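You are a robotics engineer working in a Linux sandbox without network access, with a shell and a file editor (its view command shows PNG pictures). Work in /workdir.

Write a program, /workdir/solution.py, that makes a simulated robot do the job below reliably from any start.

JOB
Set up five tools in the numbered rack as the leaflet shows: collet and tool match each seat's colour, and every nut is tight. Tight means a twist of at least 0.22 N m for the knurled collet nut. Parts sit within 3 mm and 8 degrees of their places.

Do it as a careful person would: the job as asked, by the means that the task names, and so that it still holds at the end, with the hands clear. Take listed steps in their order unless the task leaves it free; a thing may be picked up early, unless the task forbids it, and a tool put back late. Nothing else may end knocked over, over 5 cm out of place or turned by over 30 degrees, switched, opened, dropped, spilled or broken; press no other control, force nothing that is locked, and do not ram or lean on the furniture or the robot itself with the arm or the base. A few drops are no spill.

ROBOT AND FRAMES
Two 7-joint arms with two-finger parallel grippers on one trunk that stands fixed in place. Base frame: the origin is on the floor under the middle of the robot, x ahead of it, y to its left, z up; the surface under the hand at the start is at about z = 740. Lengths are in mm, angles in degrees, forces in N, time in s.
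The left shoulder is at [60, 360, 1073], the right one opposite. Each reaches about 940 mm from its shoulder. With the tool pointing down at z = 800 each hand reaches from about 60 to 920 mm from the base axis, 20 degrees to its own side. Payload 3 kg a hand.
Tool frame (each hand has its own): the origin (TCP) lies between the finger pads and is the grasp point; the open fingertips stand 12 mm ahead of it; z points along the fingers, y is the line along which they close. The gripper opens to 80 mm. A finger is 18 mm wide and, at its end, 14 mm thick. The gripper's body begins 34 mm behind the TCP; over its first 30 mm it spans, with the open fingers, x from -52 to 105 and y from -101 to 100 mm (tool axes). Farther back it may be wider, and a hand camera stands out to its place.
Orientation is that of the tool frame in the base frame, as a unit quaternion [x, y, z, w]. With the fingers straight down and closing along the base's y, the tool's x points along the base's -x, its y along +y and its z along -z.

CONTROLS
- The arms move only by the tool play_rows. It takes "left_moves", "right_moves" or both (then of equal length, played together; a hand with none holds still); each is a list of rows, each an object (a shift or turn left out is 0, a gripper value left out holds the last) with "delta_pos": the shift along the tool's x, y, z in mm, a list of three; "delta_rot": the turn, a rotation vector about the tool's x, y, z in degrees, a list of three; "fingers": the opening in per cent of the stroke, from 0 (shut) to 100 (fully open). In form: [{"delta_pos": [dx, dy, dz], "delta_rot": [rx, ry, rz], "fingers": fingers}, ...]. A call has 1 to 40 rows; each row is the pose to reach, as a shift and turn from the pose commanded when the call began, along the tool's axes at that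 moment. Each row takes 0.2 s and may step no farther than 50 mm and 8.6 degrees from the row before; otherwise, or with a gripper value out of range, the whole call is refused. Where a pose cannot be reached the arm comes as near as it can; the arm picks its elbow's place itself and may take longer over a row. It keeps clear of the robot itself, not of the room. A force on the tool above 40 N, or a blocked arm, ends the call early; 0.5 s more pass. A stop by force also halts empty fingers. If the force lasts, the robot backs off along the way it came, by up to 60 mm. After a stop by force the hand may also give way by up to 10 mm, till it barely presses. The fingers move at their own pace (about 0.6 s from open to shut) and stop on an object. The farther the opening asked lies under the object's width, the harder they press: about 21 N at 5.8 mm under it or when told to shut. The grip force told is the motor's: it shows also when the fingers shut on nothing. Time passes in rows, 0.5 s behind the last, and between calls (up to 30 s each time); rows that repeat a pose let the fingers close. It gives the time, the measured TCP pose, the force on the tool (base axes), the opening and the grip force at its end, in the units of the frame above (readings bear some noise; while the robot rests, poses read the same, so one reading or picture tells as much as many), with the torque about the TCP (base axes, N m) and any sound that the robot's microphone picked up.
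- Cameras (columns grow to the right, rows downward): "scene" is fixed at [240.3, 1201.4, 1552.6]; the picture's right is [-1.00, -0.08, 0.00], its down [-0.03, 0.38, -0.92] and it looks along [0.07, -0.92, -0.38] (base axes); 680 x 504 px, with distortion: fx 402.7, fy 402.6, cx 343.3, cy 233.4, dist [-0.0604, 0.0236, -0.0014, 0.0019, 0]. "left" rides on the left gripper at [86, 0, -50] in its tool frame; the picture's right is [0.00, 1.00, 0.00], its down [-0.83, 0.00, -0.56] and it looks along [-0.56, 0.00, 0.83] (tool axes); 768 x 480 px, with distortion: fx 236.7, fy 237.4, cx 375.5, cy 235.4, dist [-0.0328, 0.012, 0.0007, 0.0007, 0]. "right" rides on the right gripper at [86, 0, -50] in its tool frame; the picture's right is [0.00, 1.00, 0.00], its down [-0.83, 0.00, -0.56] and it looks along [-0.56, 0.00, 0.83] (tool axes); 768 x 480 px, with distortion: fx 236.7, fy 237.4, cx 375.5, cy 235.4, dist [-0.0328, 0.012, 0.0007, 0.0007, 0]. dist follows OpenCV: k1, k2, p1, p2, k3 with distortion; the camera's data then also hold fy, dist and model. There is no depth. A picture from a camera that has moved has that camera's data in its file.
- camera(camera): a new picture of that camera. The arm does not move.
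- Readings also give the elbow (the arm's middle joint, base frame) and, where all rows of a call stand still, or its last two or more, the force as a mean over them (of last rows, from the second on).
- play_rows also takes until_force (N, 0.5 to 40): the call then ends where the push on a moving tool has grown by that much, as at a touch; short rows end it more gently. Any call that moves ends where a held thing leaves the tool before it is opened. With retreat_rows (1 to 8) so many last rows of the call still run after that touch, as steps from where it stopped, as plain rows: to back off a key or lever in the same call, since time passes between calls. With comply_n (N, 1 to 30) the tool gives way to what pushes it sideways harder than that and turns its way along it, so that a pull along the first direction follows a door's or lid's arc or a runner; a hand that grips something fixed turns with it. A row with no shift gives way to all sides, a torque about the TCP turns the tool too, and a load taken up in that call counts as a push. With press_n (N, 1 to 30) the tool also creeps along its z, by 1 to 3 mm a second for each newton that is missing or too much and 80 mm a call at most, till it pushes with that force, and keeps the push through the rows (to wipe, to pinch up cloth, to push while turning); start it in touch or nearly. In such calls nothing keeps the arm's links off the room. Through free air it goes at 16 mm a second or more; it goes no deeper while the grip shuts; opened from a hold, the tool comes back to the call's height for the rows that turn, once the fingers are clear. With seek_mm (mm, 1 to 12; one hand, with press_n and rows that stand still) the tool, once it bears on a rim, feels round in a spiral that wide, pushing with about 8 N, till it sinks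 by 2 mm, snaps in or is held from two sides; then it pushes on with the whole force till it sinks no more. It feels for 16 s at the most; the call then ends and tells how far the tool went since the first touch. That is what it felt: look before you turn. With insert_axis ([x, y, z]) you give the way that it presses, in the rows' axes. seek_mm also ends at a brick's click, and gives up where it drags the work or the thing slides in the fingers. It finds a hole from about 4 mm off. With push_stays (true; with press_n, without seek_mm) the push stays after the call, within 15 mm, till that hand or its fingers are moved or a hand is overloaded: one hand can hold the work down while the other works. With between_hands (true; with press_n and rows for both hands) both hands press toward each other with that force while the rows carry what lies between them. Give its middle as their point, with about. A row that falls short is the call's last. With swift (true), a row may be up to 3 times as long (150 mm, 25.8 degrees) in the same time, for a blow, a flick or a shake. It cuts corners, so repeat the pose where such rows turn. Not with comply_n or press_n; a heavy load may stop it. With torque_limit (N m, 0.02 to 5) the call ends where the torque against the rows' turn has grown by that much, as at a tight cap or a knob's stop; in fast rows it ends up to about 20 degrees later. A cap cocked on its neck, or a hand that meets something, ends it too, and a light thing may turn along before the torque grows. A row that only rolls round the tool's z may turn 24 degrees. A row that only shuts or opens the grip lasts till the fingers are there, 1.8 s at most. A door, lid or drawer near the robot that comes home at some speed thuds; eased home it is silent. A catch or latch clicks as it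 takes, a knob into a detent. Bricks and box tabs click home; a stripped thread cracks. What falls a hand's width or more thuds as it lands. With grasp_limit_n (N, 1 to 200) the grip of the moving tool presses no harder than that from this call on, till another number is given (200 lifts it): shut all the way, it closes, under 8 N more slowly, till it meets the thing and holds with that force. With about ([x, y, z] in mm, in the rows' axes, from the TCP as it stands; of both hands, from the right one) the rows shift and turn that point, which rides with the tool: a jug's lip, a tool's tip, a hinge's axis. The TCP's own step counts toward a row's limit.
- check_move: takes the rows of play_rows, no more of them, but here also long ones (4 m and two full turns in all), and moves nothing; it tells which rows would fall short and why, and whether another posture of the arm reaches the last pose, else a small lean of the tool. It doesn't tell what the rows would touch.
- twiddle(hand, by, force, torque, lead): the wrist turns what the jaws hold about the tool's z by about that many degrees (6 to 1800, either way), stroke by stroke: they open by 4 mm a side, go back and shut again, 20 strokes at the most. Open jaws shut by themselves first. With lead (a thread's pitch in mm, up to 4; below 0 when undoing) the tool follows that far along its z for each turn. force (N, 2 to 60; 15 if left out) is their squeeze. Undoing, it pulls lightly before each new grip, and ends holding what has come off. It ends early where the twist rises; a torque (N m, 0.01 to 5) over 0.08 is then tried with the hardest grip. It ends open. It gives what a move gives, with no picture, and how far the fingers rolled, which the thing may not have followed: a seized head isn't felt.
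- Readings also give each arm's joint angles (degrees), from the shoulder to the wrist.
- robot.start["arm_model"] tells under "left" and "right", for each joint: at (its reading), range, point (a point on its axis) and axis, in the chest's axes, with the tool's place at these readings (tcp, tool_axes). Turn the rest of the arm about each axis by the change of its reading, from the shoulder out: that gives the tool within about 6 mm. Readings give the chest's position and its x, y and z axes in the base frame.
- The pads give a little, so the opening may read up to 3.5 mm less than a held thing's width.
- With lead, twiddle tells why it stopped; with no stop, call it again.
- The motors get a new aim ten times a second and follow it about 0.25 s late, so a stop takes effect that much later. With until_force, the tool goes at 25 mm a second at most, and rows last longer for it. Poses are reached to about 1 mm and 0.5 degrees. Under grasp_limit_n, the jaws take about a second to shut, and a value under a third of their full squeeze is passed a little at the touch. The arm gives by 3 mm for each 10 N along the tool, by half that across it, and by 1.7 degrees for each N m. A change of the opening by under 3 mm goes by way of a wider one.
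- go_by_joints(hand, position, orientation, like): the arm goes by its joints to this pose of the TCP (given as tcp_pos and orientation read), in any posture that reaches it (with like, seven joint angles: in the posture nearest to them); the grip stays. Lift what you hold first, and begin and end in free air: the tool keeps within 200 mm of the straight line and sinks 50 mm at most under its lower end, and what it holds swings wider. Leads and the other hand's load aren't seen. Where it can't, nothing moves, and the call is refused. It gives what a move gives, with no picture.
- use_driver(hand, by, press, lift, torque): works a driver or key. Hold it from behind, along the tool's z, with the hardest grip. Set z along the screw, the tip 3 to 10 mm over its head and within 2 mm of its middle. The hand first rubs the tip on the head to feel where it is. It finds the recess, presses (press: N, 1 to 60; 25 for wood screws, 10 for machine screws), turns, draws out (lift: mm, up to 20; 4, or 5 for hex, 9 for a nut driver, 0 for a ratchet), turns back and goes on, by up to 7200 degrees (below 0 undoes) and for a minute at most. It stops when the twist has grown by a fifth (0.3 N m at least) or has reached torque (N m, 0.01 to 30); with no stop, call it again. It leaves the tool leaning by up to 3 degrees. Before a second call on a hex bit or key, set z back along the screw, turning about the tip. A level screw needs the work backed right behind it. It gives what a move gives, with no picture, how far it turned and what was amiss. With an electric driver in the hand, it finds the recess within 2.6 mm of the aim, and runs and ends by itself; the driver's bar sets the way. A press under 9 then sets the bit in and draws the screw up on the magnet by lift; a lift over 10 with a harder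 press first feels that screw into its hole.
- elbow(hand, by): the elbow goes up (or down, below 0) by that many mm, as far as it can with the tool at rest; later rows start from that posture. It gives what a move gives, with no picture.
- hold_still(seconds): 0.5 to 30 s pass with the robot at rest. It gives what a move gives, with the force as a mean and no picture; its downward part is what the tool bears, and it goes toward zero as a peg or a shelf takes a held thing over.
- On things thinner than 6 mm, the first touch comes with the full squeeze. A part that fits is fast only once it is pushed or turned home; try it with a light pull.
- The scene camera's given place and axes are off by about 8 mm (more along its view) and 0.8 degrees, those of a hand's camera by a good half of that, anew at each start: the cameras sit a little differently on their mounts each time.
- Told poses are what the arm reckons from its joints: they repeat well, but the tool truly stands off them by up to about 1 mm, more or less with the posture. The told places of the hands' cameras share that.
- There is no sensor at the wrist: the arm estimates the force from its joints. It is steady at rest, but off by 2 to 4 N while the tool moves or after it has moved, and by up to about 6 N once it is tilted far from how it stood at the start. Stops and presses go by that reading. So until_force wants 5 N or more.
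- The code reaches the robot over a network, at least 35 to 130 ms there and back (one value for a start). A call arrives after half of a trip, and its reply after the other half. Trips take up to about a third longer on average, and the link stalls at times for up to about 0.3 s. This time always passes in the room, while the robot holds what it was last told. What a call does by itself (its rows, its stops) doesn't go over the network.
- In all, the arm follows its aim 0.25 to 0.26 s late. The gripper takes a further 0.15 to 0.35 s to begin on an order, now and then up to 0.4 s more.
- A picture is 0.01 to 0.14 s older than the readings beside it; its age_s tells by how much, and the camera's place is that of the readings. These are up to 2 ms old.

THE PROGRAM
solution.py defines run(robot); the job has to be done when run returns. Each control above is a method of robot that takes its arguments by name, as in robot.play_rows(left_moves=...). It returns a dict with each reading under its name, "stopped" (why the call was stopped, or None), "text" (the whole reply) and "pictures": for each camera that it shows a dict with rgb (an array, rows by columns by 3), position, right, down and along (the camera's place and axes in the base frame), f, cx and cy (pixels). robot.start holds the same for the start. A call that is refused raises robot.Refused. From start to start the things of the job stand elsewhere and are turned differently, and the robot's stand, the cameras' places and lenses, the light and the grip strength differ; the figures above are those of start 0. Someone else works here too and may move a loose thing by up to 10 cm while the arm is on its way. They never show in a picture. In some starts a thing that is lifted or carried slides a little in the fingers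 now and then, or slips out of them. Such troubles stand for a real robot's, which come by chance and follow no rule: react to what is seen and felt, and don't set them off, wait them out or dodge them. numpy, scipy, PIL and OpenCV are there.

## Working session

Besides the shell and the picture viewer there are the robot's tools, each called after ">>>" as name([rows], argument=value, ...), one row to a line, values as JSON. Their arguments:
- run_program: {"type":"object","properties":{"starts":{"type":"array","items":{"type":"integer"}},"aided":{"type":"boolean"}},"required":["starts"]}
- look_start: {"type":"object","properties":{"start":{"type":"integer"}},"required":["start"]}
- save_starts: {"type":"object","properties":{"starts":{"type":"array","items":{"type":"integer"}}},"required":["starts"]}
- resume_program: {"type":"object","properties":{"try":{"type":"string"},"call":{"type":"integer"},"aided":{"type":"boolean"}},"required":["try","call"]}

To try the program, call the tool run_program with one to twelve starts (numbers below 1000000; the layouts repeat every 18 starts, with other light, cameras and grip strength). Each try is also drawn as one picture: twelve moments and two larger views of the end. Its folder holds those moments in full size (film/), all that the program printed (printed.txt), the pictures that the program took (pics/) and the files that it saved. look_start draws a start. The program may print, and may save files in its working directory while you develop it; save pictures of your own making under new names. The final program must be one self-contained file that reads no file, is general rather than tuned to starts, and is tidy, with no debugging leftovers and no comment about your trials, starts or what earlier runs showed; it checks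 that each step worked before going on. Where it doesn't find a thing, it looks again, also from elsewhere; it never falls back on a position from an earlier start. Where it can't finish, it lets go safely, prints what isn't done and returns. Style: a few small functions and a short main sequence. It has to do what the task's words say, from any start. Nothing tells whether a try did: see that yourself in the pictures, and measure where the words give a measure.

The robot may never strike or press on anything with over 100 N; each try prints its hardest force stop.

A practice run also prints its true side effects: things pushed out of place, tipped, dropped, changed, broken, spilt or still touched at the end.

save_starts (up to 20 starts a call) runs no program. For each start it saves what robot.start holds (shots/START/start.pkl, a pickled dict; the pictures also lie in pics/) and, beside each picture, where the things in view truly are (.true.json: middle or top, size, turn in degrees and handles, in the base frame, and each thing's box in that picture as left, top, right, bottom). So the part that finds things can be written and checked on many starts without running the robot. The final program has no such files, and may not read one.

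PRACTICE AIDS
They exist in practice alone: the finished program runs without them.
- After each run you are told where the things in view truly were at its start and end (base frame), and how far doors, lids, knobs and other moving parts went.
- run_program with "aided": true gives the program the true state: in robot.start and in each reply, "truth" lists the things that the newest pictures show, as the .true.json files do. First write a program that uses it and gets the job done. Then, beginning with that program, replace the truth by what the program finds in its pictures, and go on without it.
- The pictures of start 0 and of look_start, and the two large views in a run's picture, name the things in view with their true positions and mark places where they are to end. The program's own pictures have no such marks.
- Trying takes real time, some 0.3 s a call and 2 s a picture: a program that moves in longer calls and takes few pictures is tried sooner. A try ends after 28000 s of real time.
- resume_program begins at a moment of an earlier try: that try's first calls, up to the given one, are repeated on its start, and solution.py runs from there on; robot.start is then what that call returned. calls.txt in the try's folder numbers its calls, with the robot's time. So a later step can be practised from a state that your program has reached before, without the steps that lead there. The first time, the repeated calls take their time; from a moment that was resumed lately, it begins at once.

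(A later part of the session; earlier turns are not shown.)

```bash
cd /workdir; cat src/f_arm.py
```

```text
# ---------------------------------------------------------------- the arms

class Failed(Exception):
    """A step did not work."""


def box(xs, ys, zs, step):
    """Points on the faces of a box."""
    sides = zip((xs, ys, zs), (step, step, 2 * step))
    points = lattice(*(np.linspace(low, high, (high - low) // gap + 2) for (low, high), gap in sides))
    points[1:-1, 1:-1, 1:-1] = np.nan
    return points[~np.isnan(points[..., 0])]


CAMERA = np.array([86.0, 0, -50])
FINGER = np.vstack([box((-9, 9), (0, 14), (-2, 12), 5), box((-9, 9), (0, 21), (-14, -2), 7), box((-10, 10), (0, 27), (-34, -14), 7)])
PALM = np.vstack([box((-20, 20), (-102, 102), (-103, -34), 8), box((-52, -20), (-16, 16), (-76, -42), 8),
                  box((70, 108), (-16, 16), (-80, -44), 8), box((20, 80), (-16, 16), (-110, -70), 9),
                  box((-30, 30), (40, 96), (-150, -103), 14), *(circle(46 + z / 20, 16) - z * Z for z in range(105, 330, 22))])
KNUCKLE = np.vstack([circle(58 * np.sin(a), int(1 + 14 * np.sin(a))) - 58 * np.cos(a) * Z for a in (0, 0.4, 0.8, 1.3)])


def fingers(gap):
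    return [(FINGER + gap / 2 * Y) * [1, side, 1] for side in (1, -1)]


@dataclass
class Pose:
    """The place and the axes of a hand, or many of them."""
    place: np.ndarray
    axes: np.ndarray

    def __add__(self, shift):
        return Pose(self.place + shift, self.axes)

    def __getitem__(self, index):
        return Pose(self.place[index], self.axes[index])

    def at(self, points):
        return self.place[..., None, :] + points @ self.axes.mT

    def outside(self, held):
        return replace(held, middle=self.place + self.axes @ held.middle, axis=self.axes @ held.axis)

    def inside(self, part):
        return replace(part, middle=(part.middle - self.place) @ self.axes, axis=part.axis @ self.axes)

    def angle(self, other):
        return norm(rotvec(self.axes.mT @ other.axes))


def joined(*poses):
    return Pose(np.vstack([pose.place for pose in poses]), np.vstack([pose.axes.reshape(-1, 3, 3) for pose in poses]))


def paced(path, step):
    """A path cut into rows of at most a step each; a fast one begins and ends gently."""
    effort = np.maximum(norm(np.diff(path.place, axis=0)) / step, path[1:].angle(path[:-1]) / min(8, step / 2))
    effort = np.r_[0, np.cumsum(effort + 1e-6)]
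    count = int(effort[-1]) + (3 if step > 10 else 1)
    rows = np.minimum(np.minimum(np.arange(count), np.arange(count)[::-1]) + 1, 3 if step > 10 else 1)
    times = np.cumsum(rows) / rows.sum() * effort[-1]
    places = np.column_stack([np.interp(times, effort, column) for column in path.place.T])
    return Pose(places, Slerp(effort, Rotation.from_matrix(path.axes))(times).as_matrix())


class Chain:
    """An arm's joints."""

    def __init__(self, start, side):
        model, chest, origin = start["arm_model"][side], np.array(start["chest axes"]), start["chest position"]
        self.zero, (self.low, self.high) = np.array(model["at"]), np.array(model["range"]).T
        self.points, self.axes = model["point"] @ chest + origin, unit(model["axis"] @ chest)
        self.tool = Pose(model["tcp"] @ chest + origin, Rotation.from_matrix((model["tool_axes"] @ chest).T).as_matrix())

    def forward(self, joints):
        """The hand's poses in many postures, and a point on each joint's axis and that axis."""
        spin, shift, points, axes = np.tile(np.eye(3), (len(joints), 1, 1)), 0, [], []
        for point, axis, angles in zip(self.points, self.axes, (joints - self.zero).T):
            points.append(spin @ point + shift)
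            axes.append(spin @ axis)
            spin = spin @ turn(axis, angles)
            shift = points[-1] - spin @ point
        return Pose(spin @ self.tool.place + shift, spin @ self.tool.axes), points, axes

    def forearm(self, joints):
        """Points on the underside of the forearm and the wrist, which bulge toward the other arm, in many postures."""
        _, points, axes = self.forward(joints)
        back, inward = unit(points[3] - points[5]), axes[5] * -np.sign(self.axes[5, 1] * self.points[0, 1])
        middles = [points[5] + b * back + i * inward for b, i in ((0, 0), (0, 40), (0, 78), (65, 78), (130, 55), (195, 15), (260, 0))]
        return np.hstack([middle[:, None] + KNUCKLE for middle in middles])

    def solve(self, poses):
        """The postures for many poses, and how awkward each is: without end where the pose is out of reach."""
        joints = np.tile([0.0, 10, 0, 110, 0, 60, 0], (len(poses.place), 1))
        joints[:, 0] = np.degrees(np.arctan2(*(poses.place - self.points[0]).T[1::-1]))
        for done in np.linspace(0, 1, 36):
            reached, points, axes = self.forward(joints)
            slopes = np.dstack([np.cross(axes, reached.place - points) / 300, axes]).transpose(1, 2, 0)
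            error = np.c_[(poses.place - reached.place) / 300, np.radians(rotvec(poses.axes @ reached.axes.mT))]
            relax = np.radians(joints) * [0, 0, -0.4, 0, -0.1, 0, 0] * (done < 0.7)
            wanted = error[..., None] - slopes @ relax[..., None]
            change = relax + (slopes.mT @ np.linalg.solve(slopes @ slopes.mT + 2e-3 * np.eye(6), wanted))[..., 0]
            change *= np.eye(7)[6] if done < 0.05 else 0.3 / np.maximum(abs(change).max(1, keepdims=True), 0.3)
            joints += np.degrees(change)
            joints[:, :6] = joints[:, :6].clip(self.low[:6] + 6, self.high[:6] - 6)
        middle = (self.low + self.high) / 2
        joints[:, 6] = (joints[:, 6] - middle[6] + 180) % 360 + middle[6] - 180
        room = np.minimum(self.high - joints, joints - self.low - [0, 0, 0, 30, 0, 0, 0]).min(1)
        cost = (joints[:, 2] / 60) ** 2 + (joints[:, 4] / 90) ** 2 + (joints[:, 3] / 10 - 15).clip(0) ** 2 + (1 - room / 20).clip(0)
        return joints, np.where((norm(error) < 3e-3) & (room > 4), cost, np.inf)


class Arm:
    """One arm with its gripper and its camera."""

    def __init__(self, robot, side, bench):
        self.robot, self.side, self.bench = robot, side, bench
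        self.sign = 1 if side == "left" else -1
        self.chain = Chain(robot.start, side)
        self.mount, self.eye, self.gain = np.zeros(6), CAMERA, None
        self.held = None  # the part in the fingers, in the tool frame
        self.other, self.parked, self.berth = None, False, Pose(np.array([300.0, 620 * self.sign, 1050]), down())
        self.balks = []  # the poses that it did not get to
        self.wariness = 0  # how much higher it travels after it has met something unforeseen
        self.read(robot.start)
        self.aim = self.pose

    def read(self, reply):
        place, turned, joints, self.gap = (reply[f"{self.side}_{name}"]
                                           for name in ("tcp_pos", "orientation", "joint angles", "finger_gap"))
        self.pose, self.joints = Pose(np.array(place, float), Rotation.from_quat(turned).as_matrix()), np.array(joints)

    def play(self, rows, aim, **limits):
        """Play rows that lead to an aim. Tells why the hand did not get there, if it did not."""
        reply = self.robot.play_rows(**{f"{self.side}_moves": rows}, **limits)
        self.read(reply)
        short = norm(self.pose.place - aim.place) > 3 or self.pose.angle(aim) > 2
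        stop = reply["stopped"] or next((name for name in reply if short and "out of reach" in name), "")
        self.aim = self.pose if stop else aim
        if self.held and (self.gap < 1.5 or "left the tool" in stop):
            self.lose()
        return stop

    def lose(self):
        lost, self.held = self.pose.outside(self.held), None
        self.bench.last_seen = lost.middle
        self.follow(self.aim + 10 * Z, 5, gap=2 * lost.shape.radii.max() + 11)
        raise Failed(f"the {lost.shape.name} slipped out of the fingers")

    def follow(self, path, step, gap=None, **limits):
        path = paced(joined(self.aim, path), step)
        opening = {} if gap is None else {"fingers": min(gap / 0.8, 100)}
        for first in range(0, len(path.place), 40):
            poses, start = path[first:first + 40], self.aim
            shifts, turns = (poses.place - start.place) @ start.axes, rotvec(start.axes.T @ poses.axes)
            rows = [{"delta_pos": s, "delta_rot": t, **opening} for s, t in zip(shifts.tolist(), turns.tolist())]
            if stop := self.play(rows, poses[-1], **limits):
                return stop
        return ""

    def move(self, path, step=25, gap=None):
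        """Move through free air; the next move then makes up for what this one was off."""
        if stop := self.follow(path, step, gap):
            raise Failed(stop)
        self.aim = self.pose

    def feel(self, pose, step=2.5, force=6):
        """Move slowly where the hand may meet something. Tells whether it did."""
        return bool(self.follow(pose, step, until_force=force))

    def set_gap(self, gap):
        return self.play([{"fingers": min(gap / 0.8, 100)}], self.aim)

    def roll(self, degrees, step, **limits):
        angles = np.linspace(0, degrees, int(abs(degrees) / step) + 2)[1:].tolist()
        aim = Pose(self.aim.place, self.aim.axes @ turn(Z, degrees))
        return self.play([{"delta_rot": [0, 0, angle]} for angle in angles], aim, **limits)

    def wrist_roll(self):
        """How far the hand is rolled from the middle of its wrist's range."""
        chain = self.chain
        return np.sign(chain.axes[6] @ chain.tool.axes[:, 2]) * (self.joints[6] - (chain.low[6] + chain.high[6]) / 2)

    def lifts(self, poses, margin, gap=None):
        """How far poses have to rise for the arm and its load to clear everything by a margin."""
        load = [self.held.cloud()[::5]] if self.held else []
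        relief = grown(self.bench.relief().clip(TABLE + 40), margin) + margin
        hand = joined(poses).at(np.vstack([PALM, *fingers(gap or self.gap), *load]))
        forearm = self.chain.forearm(self.chain.solve(joined(poses))[0])
        return depth_into(relief, np.hstack([hand, forearm])).clip(0).reshape(poses.place.shape[:-1])

    def raised(self, pose, lift):
        """A pose lifted, and drawn in as far as the arm's length asks for."""
        poses = joined(*(pose + lift * Z + pull * unit(self.chain.points[0] - pose.place) for pull in range(0, 130, 4)))
        return poses[(self.chain.solve(poses)[1] < np.inf).argmax()]

    def way_to(self, goal, joints):
        """The way that turns all joints evenly; a load is carried low and over the open bench if the arm reaches that."""
        even = self.chain.forward(np.linspace(self.joints, joints, 61)[1:])[0]
        for way in self.bench.open_ways(self.aim.place, goal.place)[[0, 2, 5, 12, 30]] if self.held else []:
            path = Pose(way, even.axes)
            if self.chain.solve(path + self.lifts(path, 24)[:, None] * Z)[1].max() < np.inf:
                return path
        return even

    def go(self, goal, gap=None):
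        """Go up, across and down to a pose, or as near above it as there is ample room."""
        if not self.other.parked and goal is not self.berth:
            self.other.park()
        self.parked = False
        self.back_out()
        if lift := self.lifts(self.aim, 8):
            self.move(self.raised(self.aim, lift + 5), 15)
        above = self.raised(goal, self.lifts(goal, 10, gap))
        joints = self.chain.solve(joined(above))[0][0]
        near = norm(above.place - self.aim.place) < 130 and above.angle(self.aim) < 40
        path = paced(joined(self.aim, above), 10) if near else self.way_to(above, joints)
        path += ndimage.maximum_filter1d(self.lifts(path, 10 if near else 24, gap), 3)[:, None] * Z + self.wariness * Z
        stop = self.follow(joined(path[:-1], above), 35 if self.held else 48, gap)
        if "out of reach" in stop:
            stop = self.go_by_joints(self.raised(above, 70), joints) or self.follow(above, 25, gap)
        if stop:
            self.balks.append(above)
            self.wariness = min(self.wariness + 20, 60)
            self.feel(self.raised(self.aim, 50), 5, 20)
            raise Failed(stop)
        self.aim = self.pose

    def back_out(self):
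        """Draw the fingers and their load out from under whatever may be right above them."""
        points = self.aim.at(np.vstack(fingers(self.gap) + ([self.held.cloud()[::5]] if self.held else [])))
        if (shift := self.bench.way_out(points)).any():
            self.feel(joined(self.aim + 4 * Z, self.aim + 4 * Z + shift), 5, 15)

    def go_by_joints(self, goal, joints):
        self.follow(self.raised(self.aim, 70), 25)
        try:
            self.read(self.robot.go_by_joints(hand=self.side, position=goal.place.tolist(), like=joints.tolist(),
                                              orientation=Rotation.from_matrix(goal.axes).as_quat().tolist()))
        except self.robot.Refused:
            return f"the {self.side} arm finds no way"
        self.aim = self.pose
        return ""

    def reluctance(self, poses):
        """The cost of how awkward poses are, how near to the other arm, and how like to ones that this did not get to."""
        costs = self.chain.solve(poses)[1] + (420 - norm((poses.place - self.other.chain.points[0])[:, :2])).clip(0) / 30
        for balk in self.balks:
            costs += (norm((poses.place - balk.place)[:, :2]) < 150) * (1 + 2 * (poses.angle(balk) < 40))
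        return costs

    def park(self):
        self.go(self.berth)
        self.parked = True

    def picture(self):
        gripper = [self.pose.at(points) for points in (np.array([[20, 0, -30]]), *fingers(self.gap))]
        return {**self.robot.camera(camera=self.side)["pictures"][self.side], "gripper": gripper}

    def view(self, picture=None):
        view = View(picture or self.picture(), self.mount, self.gain)
        view.unmask(*view.picture["gripper"])
        return view

    def look_at(self, point, like, height=115, offsets=(-45, 45)):
        """Views down onto a point from places along the tool's y, with the hand turned much like a given pose."""
        axes = np.array([down(yaw, pitch) for yaw in range(0, 360, 15) for pitch in (8, 20, 34)])
        stations = [Pose(point + height * Z + axes @ (offset * Y - self.eye), axes) for offset in offsets]
        lifts = np.max([self.lifts(poses, 14) for poses in stations], 0)
        stations = [poses + lifts[:, None] * Z for poses in stations]
        costs = stations[0].angle(like) / 30 + lifts / 30 + np.max([self.reluctance(poses) for poses in stations], 0)
        if costs.min() == np.inf:
            raise Failed(f"the {self.side} hand can't look at {point.round()}")
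        views = []
        for pose in sorted((poses[costs.argmin()] for poses in stations), key=lambda pose: norm(pose.place - self.aim.place)):
            self.go(pose)
            views.append(self.view())
        return views
```

```bash
cd /workdir; cat src/g_plan.py src/h_look.py
```

```text
# ---------------------------------------------------------------- choosing how to take a part

NOSE, NOSE_WIDTH = 45, 24.5  # how far from its middle a holder is taken, and how thick it is there


@dataclass(eq=False)
class Grip:
    held: Part  # in the tool frame
    width: float
    cost: float = 0.0
    level: bool = False  # whether it takes a lying part as if that lay level
    play: float = 11.0  # how much wider than the part the fingers open


def pinch(shape, height, lean, width, cost=0.0, shallow=False):
    """A grip across a part's axis with the fingers leaning from it; a shallow one keeps them off the bench under it."""
    axis, across = turn(Y, -lean) @ -Z, turn(Y, -lean) @ X * np.sign(lean)
    overhang = shallow * max(0, (FINGER @ across).max() - width / 2 + 2)
    return Grip(Part(shape, overhang * across - height * axis, axis), width, cost + abs(lean) / 30, shallow)


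def grips(shape):
    """The grips with which a part can be put into its place."""
    if shape is HOLDER:
        return [pinch(shape, NOSE, lean, NOSE_WIDTH) for lean in range(-90, 1, 10)]
    tool = shape in TOOLS.values()
    bite, width = (7.5, 33) if shape is NUT else (26, 2 * shape.radii.max()) if tool else (10, 18.4)
    lying = () if shape is NUT else (60, 70, 80, 90) if tool else (45, 55, 65)
    return ([pinch(shape, shape.half - bite + (FINGER @ turn(Y, -lean) @ Z).max(), lean, width, abs(lean - 1) / 30)
             for lean in range(-60, 51, 10)]
            + [pinch(shape, 13, side * lean, width, 5 - lean / 30, True) for side in (1, -1) for lean in lying])


def spare_grips(shape):
    """Further grips, with which a part can be taken to a better spot: across it, or from end to end of it or its flange."""
    if shape is HOLDER:
        return ([Grip(Part(shape, 28.7 * Z - 15.5 * axis, axis), 18, 3, True) for axis in (Y, -Y)]
                + [pinch(shape, height, side * lean, width, cost) for side in (1, -1) for lean in range(60, 121, 15)
                   for height, width, cost in ((14, 45.5, 0), (-6, 30, 0.5), (-14, 28, 1))])
    radius = shape.radii.max()
    return ([Grip(Part(shape, (reach - radius) * Z, axis), 2 * shape.half, reach / 3, True)
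             for reach in np.array([14, 17]) + radius / 5 for axis in (Y, -Y) if shape.half < 20]
            + [pinch(shape, (80 - lean) / 9, side * lean, 2 * radius, 1, True) for side in (1, -1) for lean in range(45, 136, 15)])


def odd_grips(shape):
    """Grips for a part in a tight spot. It may lie askew between the fingers, which turn it as they close."""
    radius, slender = shape.radii.max(), shape.half > 20
    heights = {HOLDER: (-10, 14), NUT: (0,)}.get(shape, np.array([-0.35, 0.1, 0.45]) * shape.half)
    leans = [(lean, 2) for lean in (63, 68, 78, 90, 105, 120, 130, 137)] + [(lean, 0.7 * radius) for lean in (80, 90, 100)]
    for height, (lean, above), skew in itertools.product(heights, leans, range(0, 360, 15)):
        axis, below = turn(Y, -lean) @ turn(X, skew) @ -Z, turn(Y, -lean) @ X
        held = Part(shape, max(0, (FINGER @ below).max() - radius + above) * below - height * axis, axis)
        cloud, endwise = held.cloud(), abs(axis[1]) > 0.99
        between = cloud[(abs(cloud[:, 0]) < 10) & (cloud[:, 2] < 14), 1]
        width = 2 * shape.half if endwise else 0.9 * min(2 * radius, 26)
        if np.ptp(between) < 77 and (endwise or not slender or abs(axis[1]) < 0.8):
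            held.middle -= (between.min() + between.max()) / 2 * Y
            yield Grip(held, width, 8 * abs(axis[1]) * norm(axis[::2]) + np.ptp(between) / 20 + above / 3, shape is not HOLDER,
                       min(np.ptp(between) + 11, 80) - width)


def upended(grip):
    """The same grip on a part that is the other way up."""
    return replace(grip, held=replace(grip.held, axis=-grip.held.axis), width=grip.width - 2.5, play=grip.play + 2.5)


def levelled(part):
    """A part that lies a little aslant as it would lie if it were tipped level."""
    if abs(part.axis[2]) > 0.35:
        return part
    axis, radius = unit(part.axis * [1, 1, 0]), part.shape.radii.max()
    return replace(part, middle=part.middle + radius * part.axis[2] * axis + (radius - part.shape.depth(part.axis)) * Z, axis=axis)


def hand_poses(held, part):
    """The poses of the hand, spun round a part's axis, in which what it holds is where the part is."""
    level = np.cross(part.axis, Z) + 1e-4 * Y
    axes = frames(part.axis, level).T @ turn(Z, np.arange(0, 360, 10)) @ frames(held.axis, Y + 1e-4 * X)
    return Pose(part.middle - axes @ held.middle, axes)


def surroundings(bench, parts):
    """Maps of what is round some parts, one for the palm and one for the fingers: with the least margin, then with wider ones."""
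    maps = [bench.relief(parts), bench.relief(parts, under_rack=parts[0].middle[2] < TABLE + 22)]
    return [[grown(relief, margin) + np.where(relief > TABLE, rise, min(rise, 1.5)) for relief in maps]
            for margin, rise in ((2, 1), (12, 3), (6, 3), (4, 2))]


def intrusion(poses, gap, maps):
    return np.maximum(depth_into(maps[0], poses.at(PALM)), depth_into(maps[1], poses.at(np.vstack(fingers(gap)))))


def crowding(poses, gap, reliefs):
    """The cost of how near the hand comes to other things: without end where it would touch them."""
    rolls = abs(poses.axes[:, 2, 1])
    costs = np.where((rolls < 0.52) & (poses.axes[:, 2, 2] < 0.1), 6 * rolls, np.inf)
    for back, chosen in ((0, True), (15, rolls > 0.1), (35, rolls > 0.1)):
        chosen = chosen & (costs < np.inf)
        costs[chosen] += np.where(intrusion((poses + back * upward(poses))[chosen], gap, reliefs[0]) > 0, np.inf, 0)
    close = costs < np.inf
    for maps, cost in zip(reliefs[1:], (0.5, 1.0, 2.0)):
        close[close] = intrusion(poses[close], gap, maps) > 0
        costs[close] += cost
    return costs


def upward(poses):
    """The way up that keeps a part midway between the fingers."""
    return unit(Z - poses.axes[..., 2:, 1] * poses.axes[..., 1])


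def strain(arm, poses, reliefs):
    """The cost of how awkward poses are for an arm and of how near its forearm comes to other things."""
    joints, costs = arm.chain.solve(poses)
    nearness = np.interp(depth_into(reliefs[1][0], arm.chain.forearm(joints)), [-25, 0], [0, 2], right=np.inf)
    return np.maximum(costs, arm.reluctance(poses + 60 * Z)) + nearness


def best_poses(arms, ways, parts):
    """For each arm and grip, the cost and the pose of the best way to have the hand at one of some parts."""
    bench, reliefs = arms[0].bench, surroundings(arms[0].bench, parts)
    options = [joined(*(hand_poses(grip.held, levelled(part) if grip.level else part) for part in parts)) for grip in ways]
    tight = np.concatenate([crowding(poses, grip.width + grip.play, reliefs) for grip, poses in zip(ways, options)])
    poses, found = joined(*options)[tight < np.inf], []
    for fumble in bench.fumbles if len(poses.place) else []:
        tight[tight < np.inf] += (norm(poses.place - fumble.place) < 15) * (2 + 2 * (poses.angle(fumble) < 15))
    for arm in arms:
        costs = tight.copy()
        if len(poses.place):
            costs[tight < np.inf] += strain(arm, poses, reliefs) + poses.angle(arm.pose) / (90 if len(arms) == 1 else 600)
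        found += [(row.min(), poses[row.argmin()]) for row, poses in zip(costs.reshape(len(ways), -1), options)]
    return found


@dataclass
class Plan:
    cost: float
    arm: Arm
    part: Part
    grip: Grip
    pose: Pose
    ways: list
    goals: list


def best_plan(arms, parts, ways, goals):
    """The best way to take one of some parts to one of some goals; its cost is without end if there is none."""
    plans = [Plan(grip.cost + cost + 0.3 * arm.parked, arm, part, grip, pose, ways, goals) for part in parts
             for (arm, grip), (cost, pose) in zip(itertools.product(arms, ways), best_poses(arms, ways, [part]))]
    plans = sorted(plans, key=lambda plan: plan.cost)[:100]
    likely = [grip for grip in ways if any(plan.grip is grip for plan in plans)]
    puts = dict(zip(itertools.product(arms, likely), best_poses(arms, likely, goals)))
    return min((replace(plan, cost=plan.cost + puts[plan.arm, plan.grip][0]) for plan in plans), key=lambda plan: plan.cost)


def best_route(arms, parts, goal):
    """The best plan toward a goal: straight there, or to a spot from which that is easy, or else to any free spot."""
    shape, bench = goal.shape, arms[0].bench
    direct = best_plan(arms, parts, grips(shape), [goal])
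    if direct.cost < (6 if shape is HOLDER else np.inf):
        return direct
    places = free_places(bench, shape, 90)
    costs = [best_plan(arms, [place], grips(shape), [goal]).cost for place in places]
    handy = [place for place, cost in zip(places, costs) if cost <= min(costs) + 1]
    relay = best_plan(arms, parts, spare_grips(shape), handy)
    if direct.cost < relay.cost + 3:
        return direct
    any_grips = [*spare_grips(shape), *odd_grips(shape)]
    for ways, goals in ((any_grips, handy), (any_grips, places + free_places(bench, shape, 112)),
                        (list(map(upended, grips(shape))), free_places(bench, shape, 180))):
        if relay.cost == np.inf:
            relay = best_plan(arms, parts, ways, goals)
    return relay


@dataclass
class Push:
    cost: float
    arm: Arm
    pose: Pose
    gap: float
    shift: np.ndarray


def roomier(bench, part, relief):
    """For each way in which a part can slide to where there is more room: shifts along it, and what each is worth."""
    heights, core = np.float32(bench.relief([part]) - part.middle[2]), part.core()
    crowd = cv2.GaussianBlur(heights.clip(0, 8) * 3, None, 6) + cv2.GaussianBlur(heights.clip(0, 50) / 2, None, 25)
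    for shifts in circle(1, 36)[:, None] * np.arange(0, 181, 6)[:, None]:
        free = np.cumprod(depth_into(relief, core + shifts[:, None]) <= max(depth_into(relief, core), 0))
        falls = bench.floor(part.middle + 1.2 * shifts) < part.middle[2] - 40
        worth = -crowd[Bench.cells(core + shifts[:, None])].mean(1) - norm(shifts) / 80 - 6 * falls
        worth = (worth - worth[0]) * free
        if worth.max() > 1:
            yield shifts[:worth.argmax() + 1], worth[:worth.argmax() + 1]


def pushes(arms, part):
    """The ways to push a part to where there is more room, with shut fingers or with one of the open ones."""
    reliefs, cloud = surroundings(arms[0].bench, [part]), part.cloud() - part.middle
    for (shifts, worths), side in itertools.product(roomier(arms[0].bench, part, reliefs[0][1]), (0, 1, -1)):
        way, aside, gap = unit(shifts[-1]), unit(np.cross(Z, shifts[-1])), 80 * abs(side)
        rear = part.middle + ((cloud[abs(cloud @ aside) < 20] @ way).min() - 18) * way + (cloud[:, 2].min() + 2) * Z
        axes = np.array([frames(Z, way).T @ down(yaw + swing, pitch) @ turn(X, 15 * side) for yaw in range(0, 360, 90)
                         for swing in (-20, 0, 20) for pitch in (-25, 0, 25, 45, 60)])
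        tips = axes @ [0, 47 * side, TIP] - 9 * axes[..., 0] * np.sign(axes[:, 2:, 0].round(2))
        poses = joined(*(Pose(rear + offset * aside - tips, axes) for offset in (0, -4, 4, -8, 8)))
        costs = np.repeat([0, 0.5, 0.5, 2, 2], len(axes)) + 3 * abs(poses.axes[..., 1] @ way * (poses.axes[..., 1] @ aside))
        lifts, best, reach = np.zeros(len(costs)), np.zeros(len(costs)), np.zeros((len(costs), 3))
        for shift, worth in zip(shifts, worths):
            low = lifts < 0.75 * np.ptp(cloud[:, 2]) - 2
            lifts[low] = np.maximum(lifts[low], intrusion(poses[low] + shift, gap, reliefs[0]))
            better = (lifts < 0.75 * np.ptp(cloud[:, 2]) - 2) & (worth - lifts / 5 > best)
            best[better], reach[better] = worth - lifts[better] / 5, shift + lifts[better, None] * Z
        poses, costs, reach = (poses + reach * Z)[best > 0.5], (costs - best)[best > 0.5], reach[best > 0.5]
        for arm in arms if len(costs) else []:
            total = costs + strain(arm, poses, reliefs) + abs(side) / 2
            yield Push(total.min(), arm, poses[total.argmin()], gap, reach[total.argmin()] * [1, 1, 0])


def free_places(bench, shape, tilt):
    """Ways to put a part down at a tilt on a free spot that both hands reach."""
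    room = ndimage.distance_transform_edt((bench.relief() <= TABLE) & ~bench.rim()) * Bench.CELL
    merit = room.clip(0, 60 + shape.half) - norm(Bench.GRID - [430, 0, TABLE]) / 6
    spot = Bench.GRID[np.unravel_index(merit.argmax(), merit.shape)]
    axes = circle(np.sin(np.radians(tilt)), 8 if tilt % 180 else 1) + np.cos(np.radians(tilt)) * Z
    return [Part(shape, spot + shape.depth(axis) * Z, axis) for axis in axes]




# ---------------------------------------------------------------- looking round

SHAPES = [HOLDER, NUT, *COLLETS.values(), *TOOLS.values()]


def shoot(arm, stations):
    """Pictures from stations: the camera's place, and the hand's yaw and pitch."""
    pictures = []
    for eye, yaw, pitch in stations:
        axes = down(yaw * arm.sign, pitch)
        arm.go(Pose(eye - axes @ CAMERA, axes), gap=80)
        pictures.append(arm.picture())
    return pictures


def sweep(arm, shift=0):
    """Pictures of an arm's half of the bench."""
    places = [(450, 150), (450, 370), (450, 590), (740, 590), (740, 370), (740, 150)]
    stations = [(np.array([x, y * arm.sign, 1040]) + shift, -80, 15) for x, y in places]
    return shoot(arm, stations + [(np.array([600, 300 * arm.sign, 1040]) + shift, 0, 10)])


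def survey(arms, bench):
    """Find the rack, tune the cameras on it and map the bench. Tells the colours of the seats."""
    pictures = {arm: sweep(arm) for arm in arms}
    for shift in (-70 * Z, 60 * X, None):
        views = [View(picture, arm.mount, colour_gain(pictures[arm])) for arm in arms for picture in pictures[arm]]
        score, rack = find_rack(views)
        print("rack", score, rack)  # DEV
        if score > 1:
            break
        if shift is None:
            raise Failed("the rack is not to be seen")
        pictures = {arm: pictures[arm] + sweep(arm, shift) for arm in arms}
    colours, racks, views = read_labels(views, rack), [], []
    for arm in arms[::-1]:
        near = rack.at(np.array([-33, arm.sign * 80, 0]))
        stations = [([0, 0, 220], -80, 10), ([-100, 0, 160], 0, 0), ([50, 0, 180], 0, 30), ([0, 0, 220], 70, 10)]
        arm.gain = colour_gain(pictures[arm])
        pictures[arm] += shoot(arm, [(near + offset, yaw, pitch) for offset, yaw, pitch in stations])
        own = [View(picture, arm.mount, arm.gain) for picture in pictures[arm]]
        arm.mount, rack = calibrate(own, find_rack(own[-4:], rack)[1], colours)
        arm.eye = (own[-1].eye - arm.pose.place) @ arm.pose.axes
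        print("calibrated", arm.side, arm.mount, rack, colours, calibrate.info)  # DEV
        racks, views = racks + [rack], views + [arm.view(picture) for picture in pictures[arm]]
    bench.rack = Fixture(np.mean([rack.top for rack in racks], 0), np.mean([rack.yaw for rack in racks]))
    bench.note_fixtures(views)
    arm = nearest(arms, bench.stand.top)
    views += map(arm.view, shoot(arm, [(bench.stand.top + [x, 150 * arm.sign, 190], -90, 0) for x in (-90, 0, 90)]))
    note_parts(bench, views)
    return colours


def note_parts(bench, views):
    """Note how the parts are laid out."""
    found = [part for shape in SHAPES for part in sightings(shape, views, bench, bench.area(), fallen=False)]
    for part in sorted(found, key=bench.credit, reverse=True):
        if part.score > LIKELY and bench.has_room(part):
            bench.note(part)
    print("parts", *(f"\n   {p.shape.name} {p.middle} {p.axis} {p.score:.2f}" for p in bench.loose))  # DEV
    bench.first_views, bench.laid_out = views, list(bench.loose)
    bench.note_clutter(views)


def nearest(arms, point):
    """The arm that best reaches a point."""
    return min(arms, key=lambda arm: max(norm(arm.chain.points[0] - point), 740) + 10 * arm.parked)


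def look_round(arms, point, height, offsets):
    """Views down onto a point from two rows of places that cross above it, as far as an arm gets there."""
    arm, views = nearest(arms, point), []
    for yaw in (0, -80):
        with contextlib.suppress(Failed):
            views += arm.look_at(point, Pose(point, down(yaw * arm.sign)), height, offsets)
    return views


def follow_up(arms, bench, hints, count):
    """Note the plain ones among some sightings and look closely at a number of others. Tells those that stay in doubt."""
    checked, doubtful = [], []
    for hint in filter(bench.has_room, hints):
        print(f"hint {hint.shape.name} {hint.middle} {hint.axis} {hint.score:.2f} {bench.credit(hint):.2f}", TRUE(arms[0], hint)) if len(checked) < count and all(norm(hint.middle - place) > 25 for place in checked) else 0  # DEV
        if bench.credit(hint) > SURE:
            bench.note(hint)
        elif len(checked) < count and all(norm(hint.middle - place) > 25 for place in checked):
            checked.append(hint.middle)
            bench.loose.append(hint)
            views = look_round(arms, hint.middle, 115 + hint.shape.half, (-60, 60))
            bench.loose.remove(hint)
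            seen = sightings(hint.shape, views, bench, around(hint.middle, 30 + hint.shape.half))[:1]
            print("examined", *(f"{p.middle} {p.axis} {p.score:.2f} {TRUE(arms[0], p)}" for p in seen))  # DEV
            if seen and seen[0].score > LIKELY:
                bench.note(seen[0])
            else:
                bench.mirages.append(hint)
                doubtful += seen
    return doubtful


def hunt(arms, bench, shape):
    """Look for a missing part: first round where it was last seen, then all over the bench."""
    spot, bench.last_seen, views, doubtful = bench.last_seen, None, [], []
    if spot is not None:
        views += look_round(arms, np.r_[spot[:2].clip([400, -560], [780, 560]), TABLE], 250, (-110, 0, 110))
        doubtful += follow_up(arms, bench, sightings(shape, views, bench, around(spot, 190)), 3)
    if bench.misses(shape):
        bench.sweeps += 1
        shift = RANDOM.uniform([-50, -60, -60], [20, 60, 0])
        views += [arm.view(picture) for arm in arms for picture in sweep(arm, shift)]
        bench.note_fixtures(views)
        doubtful += follow_up(arms, bench, sightings(shape, views, bench, bench.area()), 7)
        bench.note_clutter(views)
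    if doubtful and not bench.spare(shape):
        bench.note(max(doubtful, key=bench.credit))
        print("last resort", bench.loose[-1].middle, bench.loose[-1].score)  # DEV


def inspect(arm, part, like):
    """Look closely at a loose part; tells where it is."""
    bench, mark = arm.bench, part.at(part.shape.mark[1])
    views = arm.look_at(mark, like, 150 if part.shape is HOLDER else 125)
    seen = refit(part, bench.best_views(views, mark))
    print(f"inspect {part.shape.name} {seen.middle} {seen.axis} {seen.score:.2f} moved {seen.middle - part.middle}", TRUE(arm, seen))  # DEV
    if seen.score < (FAINT if norm(seen.middle - part.middle) < 5 else LIKELY) or bench.rules_out(seen):
        bench.doubt(part)
        raise Failed(f"the {part.shape.name} is not where it was seen")
    bench.loose[bench.loose.index(part)] = seen
    return seen


def check_hold(arm):
    """Look at how a holder has swung in the fingers. Tells whether that differs from what was known."""
    held, pose, view = arm.held, arm.pose, arm.view()
    axes = (turn(Y, np.arange(-12, 97, 2)) @ -Z)[:, None]
    middles = lattice([-4, -2, 0, 2], [0], -NOSE - np.arange(-2, 13, 2)).reshape(-1, 3) @ frames(axes[:, 0], np.cross(axes[:, 0], Y))
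    middles, axes = middles.reshape(-1, 3), np.broadcast_to(axes, middles.shape).reshape(-1, 3)
    scores = likeness(HOLDER, [view], pose.at(middles), axes @ pose.axes.T)
    weights = (scores - scores.max() + 0.03).clip(0) * (axes @ axes[scores.argmax()] > 0.99)
    arm.held = Part(HOLDER, weights @ middles / weights.sum(), unit(weights @ axes))
    print(f"hold holder {scores.max():.2f} lean {LEAN(held):.1f} {LEAN(arm.held):.1f} {arm.held.at(NOSE)} gap {arm.gap}", TRUE(arm, pose.outside(arm.held)))  # DEV
    return norm(arm.held.at(-HOLDER.half) - held.at(-HOLDER.half)) > 4


def find_slots(view, holder):
    """Where the middle of a holder that stands in a seat is, and the yaw of its slots, from a view down onto it."""
    def light(points):
        return view.log_colour(view.pixels(points + 24.5 * Z)).mean(-1)

    middles = holder.middle + lattice(*[np.linspace(-4, 4, 33)] * 2, [0]).reshape(-1, 3)
    rings = light(middles[:, None, None] + np.array([circle(radius, 60) for radius in np.arange(21, 24.1, 0.5)]))
    middle = middles[(rings[:, 3:] - rings[:, :-3]).clip(0, 0.7).mean(2).max(1).argmax()]
    yaws = np.arange(0, 180, 0.5)
    strips = lattice([-11.5, -10, 10, 11.5, -7, -5.5, -2, 2, 5.5, 7], np.r_[-20.5:-17:1, 17.5:21:1], [0])[:, :, 0]
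    strips = light(middle + strips @ turn(Z, yaws).mT[:, None]).mean(2)
    contrast = ndimage.gaussian_filter1d(strips[:, 4:].mean(1) - strips[:, :4].mean(1), 4, mode="wrap")
    print("slot", middle - holder.middle, yaws[contrast.argmax()], contrast.max())  # DEV
    return middle, yaws[contrast.argmax()]
```

```bash
cd /workdir; cat src/i_job.py; cat build.sh drops.sh; cat dev/wrap.py
```

```text
# ---------------------------------------------------------------- handling the parts

TIGHT = 0.22  # N m
THREAD = 1080  # how far a nut turns till it is home
TIP = FINGER[:, 2].max()


def reach_for(plan, taken):
    """Bring the open fingers round a part. Those that close along a part that lies aslant first tip it level."""
    arm, part, pose, gap = plan.arm, plan.part, plan.pose, plan.grip.width + plan.grip.play
    tipping = (part.axis[2] - taken.axis[2]) * (pose.place[2] - TABLE) * (0.1 * Z - taken.axis) * (part.shape is HOLDER)
    entry = pose + arm.bench.way_out(pose.at(np.vstack(fingers(gap)))) + tipping
    arm.go(entry + 40 * upward(pose), gap)
    arm.move(entry + max(arm.aim.place[2] - pose.place[2] - 25, 30) * upward(pose), 12)
    met = arm.feel(entry, 5, 8)
    if norm(arm.pose.place - entry.place) < 4 and norm(entry.place - pose.place) > 1:
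        met = arm.feel(pose, 3, 15)
    if met and norm(arm.pose.place - pose.place) > 4:
        withdraw(arm)
        raise Failed(f"the hand met something on its way to the {part.shape.name}")
    if plan.grip.level and part.shape.radii.max() < 7:  # a thin part is taken right off what it lies on
        arm.feel(pose + -5 * Z, 0.6, 6)
        arm.move(arm.pose + 0.8 * Z, 2)


def take(plan):
    """Grip a part and lift it clear."""
    arm, part, pose, grip = plan.arm, plan.part, plan.pose, plan.grip
    taken = levelled(part) if grip.level and grip.held.axis[1] else part
    reach_for(plan, taken)
    if arm.set_gap(0):
        arm.move(arm.pose + Z, 2)
        arm.set_gap(0)
    print(f"take {part.shape.name} {arm.side} width {grip.width:.0f}+{grip.play:.0f} gap {arm.gap} lean {LEAN(grip.held):.0f} skew {grip.held.axis[1]:.2f} cost {plan.cost:.1f} off {(arm.pose.place - pose.place) @ pose.axes} z {pose.axes[:, 2]} q {arm.joints}")  # DEV
    if not 0.85 * grip.width - 1.1 < arm.gap < 1.09 * grip.width + 0.7 * max(grip.play - Grip.play, 0):
        let_go(arm, grip.width)
        arm.bench.doubt(part)
        raise Failed(f"the fingers did not get hold of the {part.shape.name}")
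    arm.bench.loose.remove(part)
    arm.held = (pose + pose.axes @ ((arm.pose.place - pose.place) @ pose.axes * [1, 0, 1])).inside(taken)
    if part.shape is not HOLDER or part.axis[2] < 0.5:
        arm.back_out()
    arm.feel(arm.aim + 18 * Z, 5, 20)
    if grip.width == NOSE_WIDTH:
        rear_up(arm)
    else:
        arm.move(arm.raised(arm.aim, 40), 15)


def rear_up(arm):
    """Lift a holder by its nose, swinging it about its far end till the hand stands straight above it."""
    start, end = arm.aim, arm.aim.outside(arm.held).at(-HOLDER.half)
    pitch = np.degrees(np.arcsin(start.axes[2, 0]))
    swings = turn(start.axes[:, 1], np.linspace(0, -max(pitch, 0), 6))
    arc = Pose(end + swings @ (start.place - end), swings @ start.axes)
    arm.move(joined(arc, arm.raised(arc[-1], 70)), 15)


def withdraw(arm):
    arm.back_out()
    arm.move(arm.raised(arm.aim + 25 * upward(arm.aim), 20), 12)


def let_go(arm, width=0):
    arm.held = None
    arm.set_gap(max(arm.gap, width) + Grip.play)
    withdraw(arm)


def placing(arm, *choices):
    """The best pose of the hand for putting what it holds at a goal, from the first choice of goals that allows one."""
    for goals in choices:
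        cost, pose = best_poses([arm], [Grip(arm.held, arm.gap)], [goal.above(2) for goal in goals])[0]
        if cost < np.inf:
            return pose + -2 * Z
    raise Failed(f"the {arm.held.shape.name} can't be put there as it lies in the fingers")


def put_down(arm, *choices):
    pose = placing(arm, *choices)
    arm.go(pose + 20 * Z)
    arm.feel(pose + 12 * Z, 5, 10)
    arm.feel(pose + Z, 2)
    part = pose.outside(arm.held)
    arm.bench.note(part)
    let_go(arm)
    if part.shape is not HOLDER:
        arm.bench.lose(part)


def dislodge(arms, bench, part):
    """Push a part that the fingers can't get round to where there is more room."""
    arm = nearest(arms, part.middle)
    part = inspect(arm, part, arm.pose)
    push = min((push for push in pushes(arms, part) if push.cost < np.inf), key=lambda push: push.cost, default=None)
    print(f"dislodge {part.shape.name} credit {bench.credit(part):.2f}", *([push.cost, push.arm.side, push.gap, push.pose.place, push.pose.axes[:, 1], push.pose.axes[:, 2], push.shift] if push else []))  # DEV
    if not push or part.score < LIKELY - 0.05:
        bench.doubt(part)
        raise Failed(f"the fingers can't get at the {part.shape.name}")
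    arm, entry = push.arm, push.pose + bench.way_out(push.pose.at(np.vstack(fingers(push.gap))))
    arm.go(entry + 40 * Z, push.gap + 1)
    arm.feel(joined(entry + 40 * Z, entry, push.pose), 4, 8)
    arm.feel(arm.aim + push.shift, 4, 15)
    bench.lose(part)
    bench.last_seen = part.middle + push.shift
    withdraw(arm)


def fetch(arms, bench, goal):
    """Pick up a part for a goal, by way of a better spot if need be. Tells which arm holds it."""
    shape = goal.shape
    for _ in range(7):
        parts = bench.spare(shape)
        if not parts or (bench.misses(shape) and bench.last_seen is not None):
            hunt(arms, bench, shape)
            continue
        parts = [part for part in parts if bench.credit(part) > max(map(bench.credit, parts)) - 0.15]
        plan = best_route(arms, parts, goal)
        if plan.cost == np.inf:
            dislodge(arms, bench, max(parts, key=bench.credit))
            continue
        plan = best_plan([plan.arm], [inspect(plan.arm, plan.part, plan.pose)], plan.ways, plan.goals)
        if plan.cost < np.inf:
            bench.fumbles.append(plan.pose)
            take(plan)
            bench.fumbles.pop()
            if goal in plan.goals:
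                return plan.arm
            put_down(plan.arm, plan.goals)
    raise Failed(f"no {shape.name} could be picked up")


def insert(arm, part):
    """Lower the part in the hand to where it slides or is turned into its place, feeling round if it meets a rim."""
    fit, heavy = part.shape.fit, part.shape is HOLDER
    if heavy:
        check_hold(arm)
    for reach in (1, 2, 3):
        for _ in range(3):
            pose = placing(arm, *([part.above(max(fit.rest, 2.5) + drop)] for drop in (0, 4, 8)))
            depth = fit.rim - (pose.outside(arm.held).middle - part.middle)[2]
            arm.go(pose + (depth + fit.hover + 6) * Z)
            if not (heavy and check_hold(arm)):
                break
        nudges = lattice(range(-reach, reach + 1), np.arange(1 - reach, reach) * 0.9, [0]).reshape(-1, 3)
        for nudge in sorted(nudges, key=norm)[:9 * reach] @ upright(pose).T * (5 if heavy else 1.3):
            arm.move(pose + nudge + (depth + fit.hover) * Z, 10)
            arm.feel(pose + nudge, 4 if depth > 40 else 2.5, 9 if heavy else 6)
            print(f"insert {part.shape.name} nudge {nudge} off {arm.pose.place - pose.place} gap {arm.gap} q {arm.joints}")  # DEV
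            if arm.pose.place[2] - pose.place[2] < fit.slack:
                arm.bench.seated.append(part)
                return let_go(arm)
            arm.move(pose + nudge + (depth + fit.hover + 2) * Z, 10)
    raise Failed(f"the {part.shape.name} does not go in")


def upright(pose):
    """The axes of a hand once it is stood with its fingers straight down."""
    return frames(-Z, np.cross(Z, pose.axes[:, 1])).T


def feel_top(arm, part, yaw=None):
    """How far above a seated part's top the fingertips come to rest when they feel for it."""
    pose = Pose(part.at(part.shape.half + TIP), upright(arm.aim) if yaw is None else down(yaw))
    arm.go(pose + (22 if yaw is None else 50) * Z, gap=20 if part.shape is NUT else 1)
    arm.feel(pose + -5 * Z, 1.5, 7)
    height = arm.pose.place[2] - pose.place[2]
    print(f"top {arm.pose.place - pose.place}")  # DEV
    arm.move(pose + (height + 20) * Z, 12)
    return height


def stands_proud(arm, part):
    return feel_top(arm, part) > part.shape.fit.rest / 3


def settle(arms, bench, part):
    """Feel whether a part is at its seat, easing it down if it hangs above it."""
    arm, expected = nearest(arms, part.middle), part in bench.seated
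    if not expected:
        bench.seated.append(part)
    for yaw in (0, 90, 45, -45, 0):
        height = feel_top(arm, part, yaw * -arm.sign)
        if height < -2.7:
            break
        if height < part.shape.fit.rest + 2.5:
            return True
        arm.set_gap(60)
        arm.feel(arm.aim + -38 * Z, 4)
        arm.set_gap(0)
        print(f"ease {arm.gap}")  # DEV
        let_go(arm, 2 * part.shape.radii.max())
    (bench.lose if expected else bench.seated.remove)(part)
    return False


def turn_onto_keys(arms, bench, holder):
    """Turn a holder that stands on its seat's keys till its slots take them."""
    standing = holder.above(HOLDER.fit.rest)
    arm, pose = nearest(arms, holder.at(52)), Pose(standing.at(52), down(bench.rack.yaw))
    for nudge in np.vstack([np.zeros((2, 3)), circle(1.0, 4)]):
        middle, yaw = find_slots(arm.look_at(standing.at(HOLDER.half), pose, 115, (0,))[0], standing)
        twist = (yaw - bench.rack.yaw + 120) % 180 - 120
        start, end = pose + (middle - standing.middle), Pose(pose.place + nudge, turn(Z, -twist) @ pose.axes)
        arm.go(start + 30 * Z, gap=68)
        arm.feel(start, 5, 8)
        arm.set_gap(0)
        if not 20 < arm.gap < 30:
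            let_go(arm, NOSE_WIDTH)
            bench.lose(holder)
            raise Failed("the holder is not in its seat")
        arm.follow(joined(start + 4 * Z, end + 4 * Z), 12)
        arm.feel(end + -(HOLDER.fit.rest + 1) * Z, 2, 9)
        print(f"turned gap {arm.gap} off {arm.pose.place - end.place}")  # DEV
        let_go(arm)
        if not stands_proud(arm, holder):
            return
    raise Failed("the holder does not drop onto the keys")


def stroke(arm, nut, place, degrees, step, **limits):
    """Wind the wrist back, grip a nut and turn. Tells how far the hand went and whether a torque limit stopped it."""
    arm.set_gap(46)
    arm.roll(-140 - arm.wrist_roll(), 23)
    arm.move(Pose(place, frames(-Z, arm.aim.axes[:, 0]).T), 10)
    arm.set_gap(0)
    if not 29 < arm.gap < 37:
        arm.bench.lose(nut)
        raise Failed("the nut is not on its holder")
    start = arm.pose
    stop = arm.roll(degrees, step, **limits)
    turned = (rotvec(start.axes.T @ arm.pose.axes)[2] + 30) % 360 - 30
    print(f"stroke gap {arm.gap} turned {turned:.0f}{'T' * ('torque' in stop)}/{step} off {arm.pose.place - place} {'' if 'torque' in stop else stop}")  # DEV
    return turned, "torque" in stop


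def tighten(arms, nut):
    """Run a nut down its thread, turn it as hard as the fingers can, then try it with more than the twist asked for."""
    arm, pose = nearest(arms, nut.middle), Pose(nut.at(NUT.half + 6.5), down(60))
    arm.go(pose + 50 * Z, gap=46)
    arm.move(pose + 22 * Z, 12)
    arm.feel(pose, 4)
    total, tight = 0, False
    try:
        while total < THREAD:
            total += max(stroke(arm, nut, pose.place, 280, 12, torque_limit=TIGHT + 0.06)[0], 40)
        for _ in range(5):
            for _ in range(2):
                stroke(arm, nut, pose.place, 280, 23)
            if tight := all(stroke(arm, nut, pose.place, 76, 3, torque_limit=TIGHT + 0.02)[1] for _ in range(2)):
                break
    finally:
        let_go(arm, 35)
    if stands_proud(arm, nut):
        raise Failed("the nut does not come home")
    if not tight:
        print("A nut is as tight as the fingers can turn it, but the twist could not be confirmed.")


# ---------------------------------------------------------------- the steps of the leaflet

def fit_part(arms, bench, part, unsure):
    """Bring a part to its seat and turn it home. Where one may be there already, the seat is felt first."""
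    fallen_in = bench.last_seen is not None and norm((bench.last_seen - part.middle)[:2]) < 45
    if not ((unsure or fallen_in or part in bench.seated) and settle(arms, bench, part)):
        insert(fetch(arms, bench, part.above(part.shape.fit.rest or 10)), part)
        if not part.shape.fit.rest and not settle(arms, bench, part):
            raise Failed(f"the {part.shape.name} is not in its place")
    if part.shape is HOLDER:
        turn_onto_keys(arms, bench, part)
    if part.shape is NUT:
        tighten(arms, part)


def empty_hands(arms, bench):
    """Put down on a free spot whatever a hand still holds."""
    for arm in 2 * arms:
        if arm.held:
            tilts = (0, 90, 60, 30) if arm.held.shape.half < 20 else (90, 60, 30)
            with contextlib.suppress(Failed):
                put_down(arm, *(free_places(bench, arm.held.shape, tilt) for tilt in tilts))


def persist(arms, bench, shape, seat, colour):
    """Try to fit a part till it has worked, or till there is no more hope."""
    part, bench.sweeps = Part(shape, seat + shape.fit.home * Z, Z), 0
    for tries in itertools.count(1):
        try:
            CHECKPOINT(shape, arms, bench, seat, colour)  # DEV
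            return fit_part(arms, bench, part, unsure=tries % 3 == 0)
        except Failed as failure:
            print(f"{colour} seat: {failure}")
            empty_hands(arms, bench)
            if tries == 20 or bench.sweeps > 8:
                raise


def run(robot):
    bench = Bench()
    arms = left, right = Arm(robot, "left", bench), Arm(robot, "right", bench)
    left.other, right.other = right, left
    try:
        colours = survey(arms, bench)
        for shapes in (dict.fromkeys(colours, HOLDER), COLLETS, TOOLS, dict.fromkeys(colours, NUT)):
            for seat, colour in reversed(list(zip(bench.rack.at(SEATS), colours))):
                persist(arms, bench, shapes[colour], seat, colour)
        print("All five tools are set up and their nuts are tight.")
    except Failed as failure:
        print(f"Not done: {failure}. Still to fit:", ", ".join(f"{bench.lacks(s)} x {s.name}" for s in SHAPES if bench.lacks(s)))
    for arm in arms:
        with contextlib.suppress(Failed):
            arm.park()
#!/bin/bash
# build.sh final | build.sh dev [try call nsteps [experiment.py]]
cd /workdir
if [ "$1" = final ]; then cat src/*.py | grep -v '# DEV' > solution.py
else { cat src/*.py dev/wrap.py; if [ -n "$2" ]; then echo "RESUME = ('$2', $3, $4)"; [ -n "$5" ] && cat $5; else echo "RESUME = None"; fi; } > solution.py; fi
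python -c "exec(open('solution.py').read())" && wc -l solution.py
#!/bin/bash
# drops.sh P_HOLDER P_SMALL : dev build with deliberate drops
cd /workdir; ./build.sh dev $3 $4 $5 $6; { echo "P_HOLDER, P_SMALL = $1, $2"; cat dev/drops.py; } >> solution.py; python -c "exec(open('solution.py').read())"


import pickle, time, traceback, glob
import builtins
def print(*a, **k):
    with open('log.txt', 'a') as f: builtins.print(*a, **k, file=f)
np.set_printoptions(suppress=True, precision=2, linewidth=220)
def LEAN(h): return np.degrees(np.arctan2(h.axis[0], -h.axis[2]))
def TRUE(arm, part):
    words = part.shape.name.split()
    c = [t for t in arm.robot.truth or [] if words[0] in t['name'] and (len(words) == 1 or ('collet' in t['name']) == (words[1] == 'collet'))]
    if not c: return ''
    t = min(c, key=lambda t: norm(np.array(t['centre']) - part.middle)); e = part.middle - t['centre']
    return f"| err {e.round(1)} tilt {t.get('tilt')}" if norm(e) < 60 else '| far'
SEEN = {}
class Proxy:
    def __init__(s, robot, n=0): s.r, s.n, s.start, s.Refused, s.truth, s.t = robot, n, robot.start, robot.Refused, None, 0
    def __getattr__(s, name):
        def call(**kw):
            r = getattr(s.r, name)(**kw); s.n += 1; s.t = r.get('t', s.t)
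            if name == 'camera': s.truth = r.get('truth'); SEEN.update({t['name'] + (str(np.round(np.array(t['centre']) / 9)) if t['name'].split()[-1] in ('nut', 'holder') else ''): t for t in s.truth or []}); print(f'[{s.n}]', end=' '); open('truth.txt', 'a').write(repr((s.n, [(t['name'], t['centre'], t.get('tilt'), t.get('yaw')) for t in s.truth or []])) + '\n')
            else: s.last = r
            x = {k: str(v)[:90] for k, v in r.items() if k not in ('t', 'text', 'pictures', 'truth', 'chest position', 'chest axes', 'taken', 'head pan, tilt', 'stops so far', 'hardest press of base, trunk or arm so far') and not k.startswith(('left_', 'right_', 'stopped in')) and 'joints allow' not in k and v is not None}
            if (x and not ('torque_limit' in kw)) or name == 'go_by_joints': print(f'  !! [{s.n}] {name}', x)
            return r
        return call
class Pk(pickle.Pickler):
    def persistent_id(s, o):
        if isinstance(o, Shape): return 'S' + o.name
        if isinstance(o, Proxy) or isinstance(o, View): return 'R'
        if isinstance(o, type) and globals().get(o.__name__) is o: return 'C' + o.__name__
def KIND(shape): return 'fit_' + shape.name.split()[-1]
T_MAX = 3600
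def CHECKPOINT(shape, arms, bench, seat, colour):
    SEEN.clear(); r = arms[0].robot; print(f'\n== {KIND(shape)} {colour} call {r.n} t {r.t:.0f} real {time.time() - T0:.0f}')
    with open(f'state{r.n}.pkl', 'wb') as f: Pk(f).dump((KIND(shape), arms, bench, colour))
    if r.t > T_MAX: raise SystemError('time cap')
real_run = run
def run(robot):
    global T0, survey, persist
    T0 = time.time(); r = Proxy(robot)
    try:
        if 'arm_model' in robot.start and not RESUME: return real_run(r)
        class Up(pickle.Unpickler):
            def persistent_load(s, i): return r if i == 'R' else globals()[i[1:]] if i[0] == 'C' else next(x for x in SHAPES if x.name == i[1:])
        r.n = RESUME[1]; name, arms, bench, colour = Up(open(f'/workdir/runs/{RESUME[0]}/state{r.n}.pkl', 'rb')).load()
        import sys; sys.path.insert(0, '/workdir/dev'); import data
        base = RESUME[0] if not glob.glob(f'/workdir/runs/{RESUME[0]}/base.txt') else open(f'/workdir/runs/{RESUME[0]}/base.txt').read(); open('base.txt', 'w').write(base)
        n0 = min(int(f.split('state')[-1][:-4]) for f in glob.glob(f'/workdir/runs/{base}/state*.pkl'))
        bench.laid_out, bench.sweeps = Up(open(f'/workdir/runs/{base}/state{n0}.pkl', 'rb')).load()[2].loose, 0
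        cams = [n for l in open(f'/workdir/runs/{base}/calls.txt') if l.strip().endswith('camera') and (n := int(l.split()[0])) <= n0]
        bench.first_views = [View(data.load(f), a.mount, a.gain) for n in cams for f in [data.picfile(base, n)] for a in [arms['right' in f]]]
        for a in arms: a.balks = getattr(a, 'balks', []); a.berth = Pose(np.array([300.0, 620 * a.sign, 1050]), down())
        todo = [(s[c], seat, c) for s in (dict.fromkeys(SHANKS, HOLDER), COLLETS, TOOLS, dict.fromkeys(SHANKS, NUT)) for seat, c in reversed(list(zip(bench.rack.at(SEATS), SHANKS)))]
        k = [(KIND(s), c) for s, _, c in todo].index((name, colour))
        if 'EXPERIMENT' in globals(): return EXPERIMENT(arms, bench, todo[k:])
        for s, seat, c in todo[k:k + RESUME[2]]: persist(arms, bench, s, seat, c)
    except Exception: print(traceback.format_exc()[-1500:])
    finally: print(f'end t {r.t:.0f} real {time.time() - T0:.0f} cpu {time.process_time():.0f}')
```

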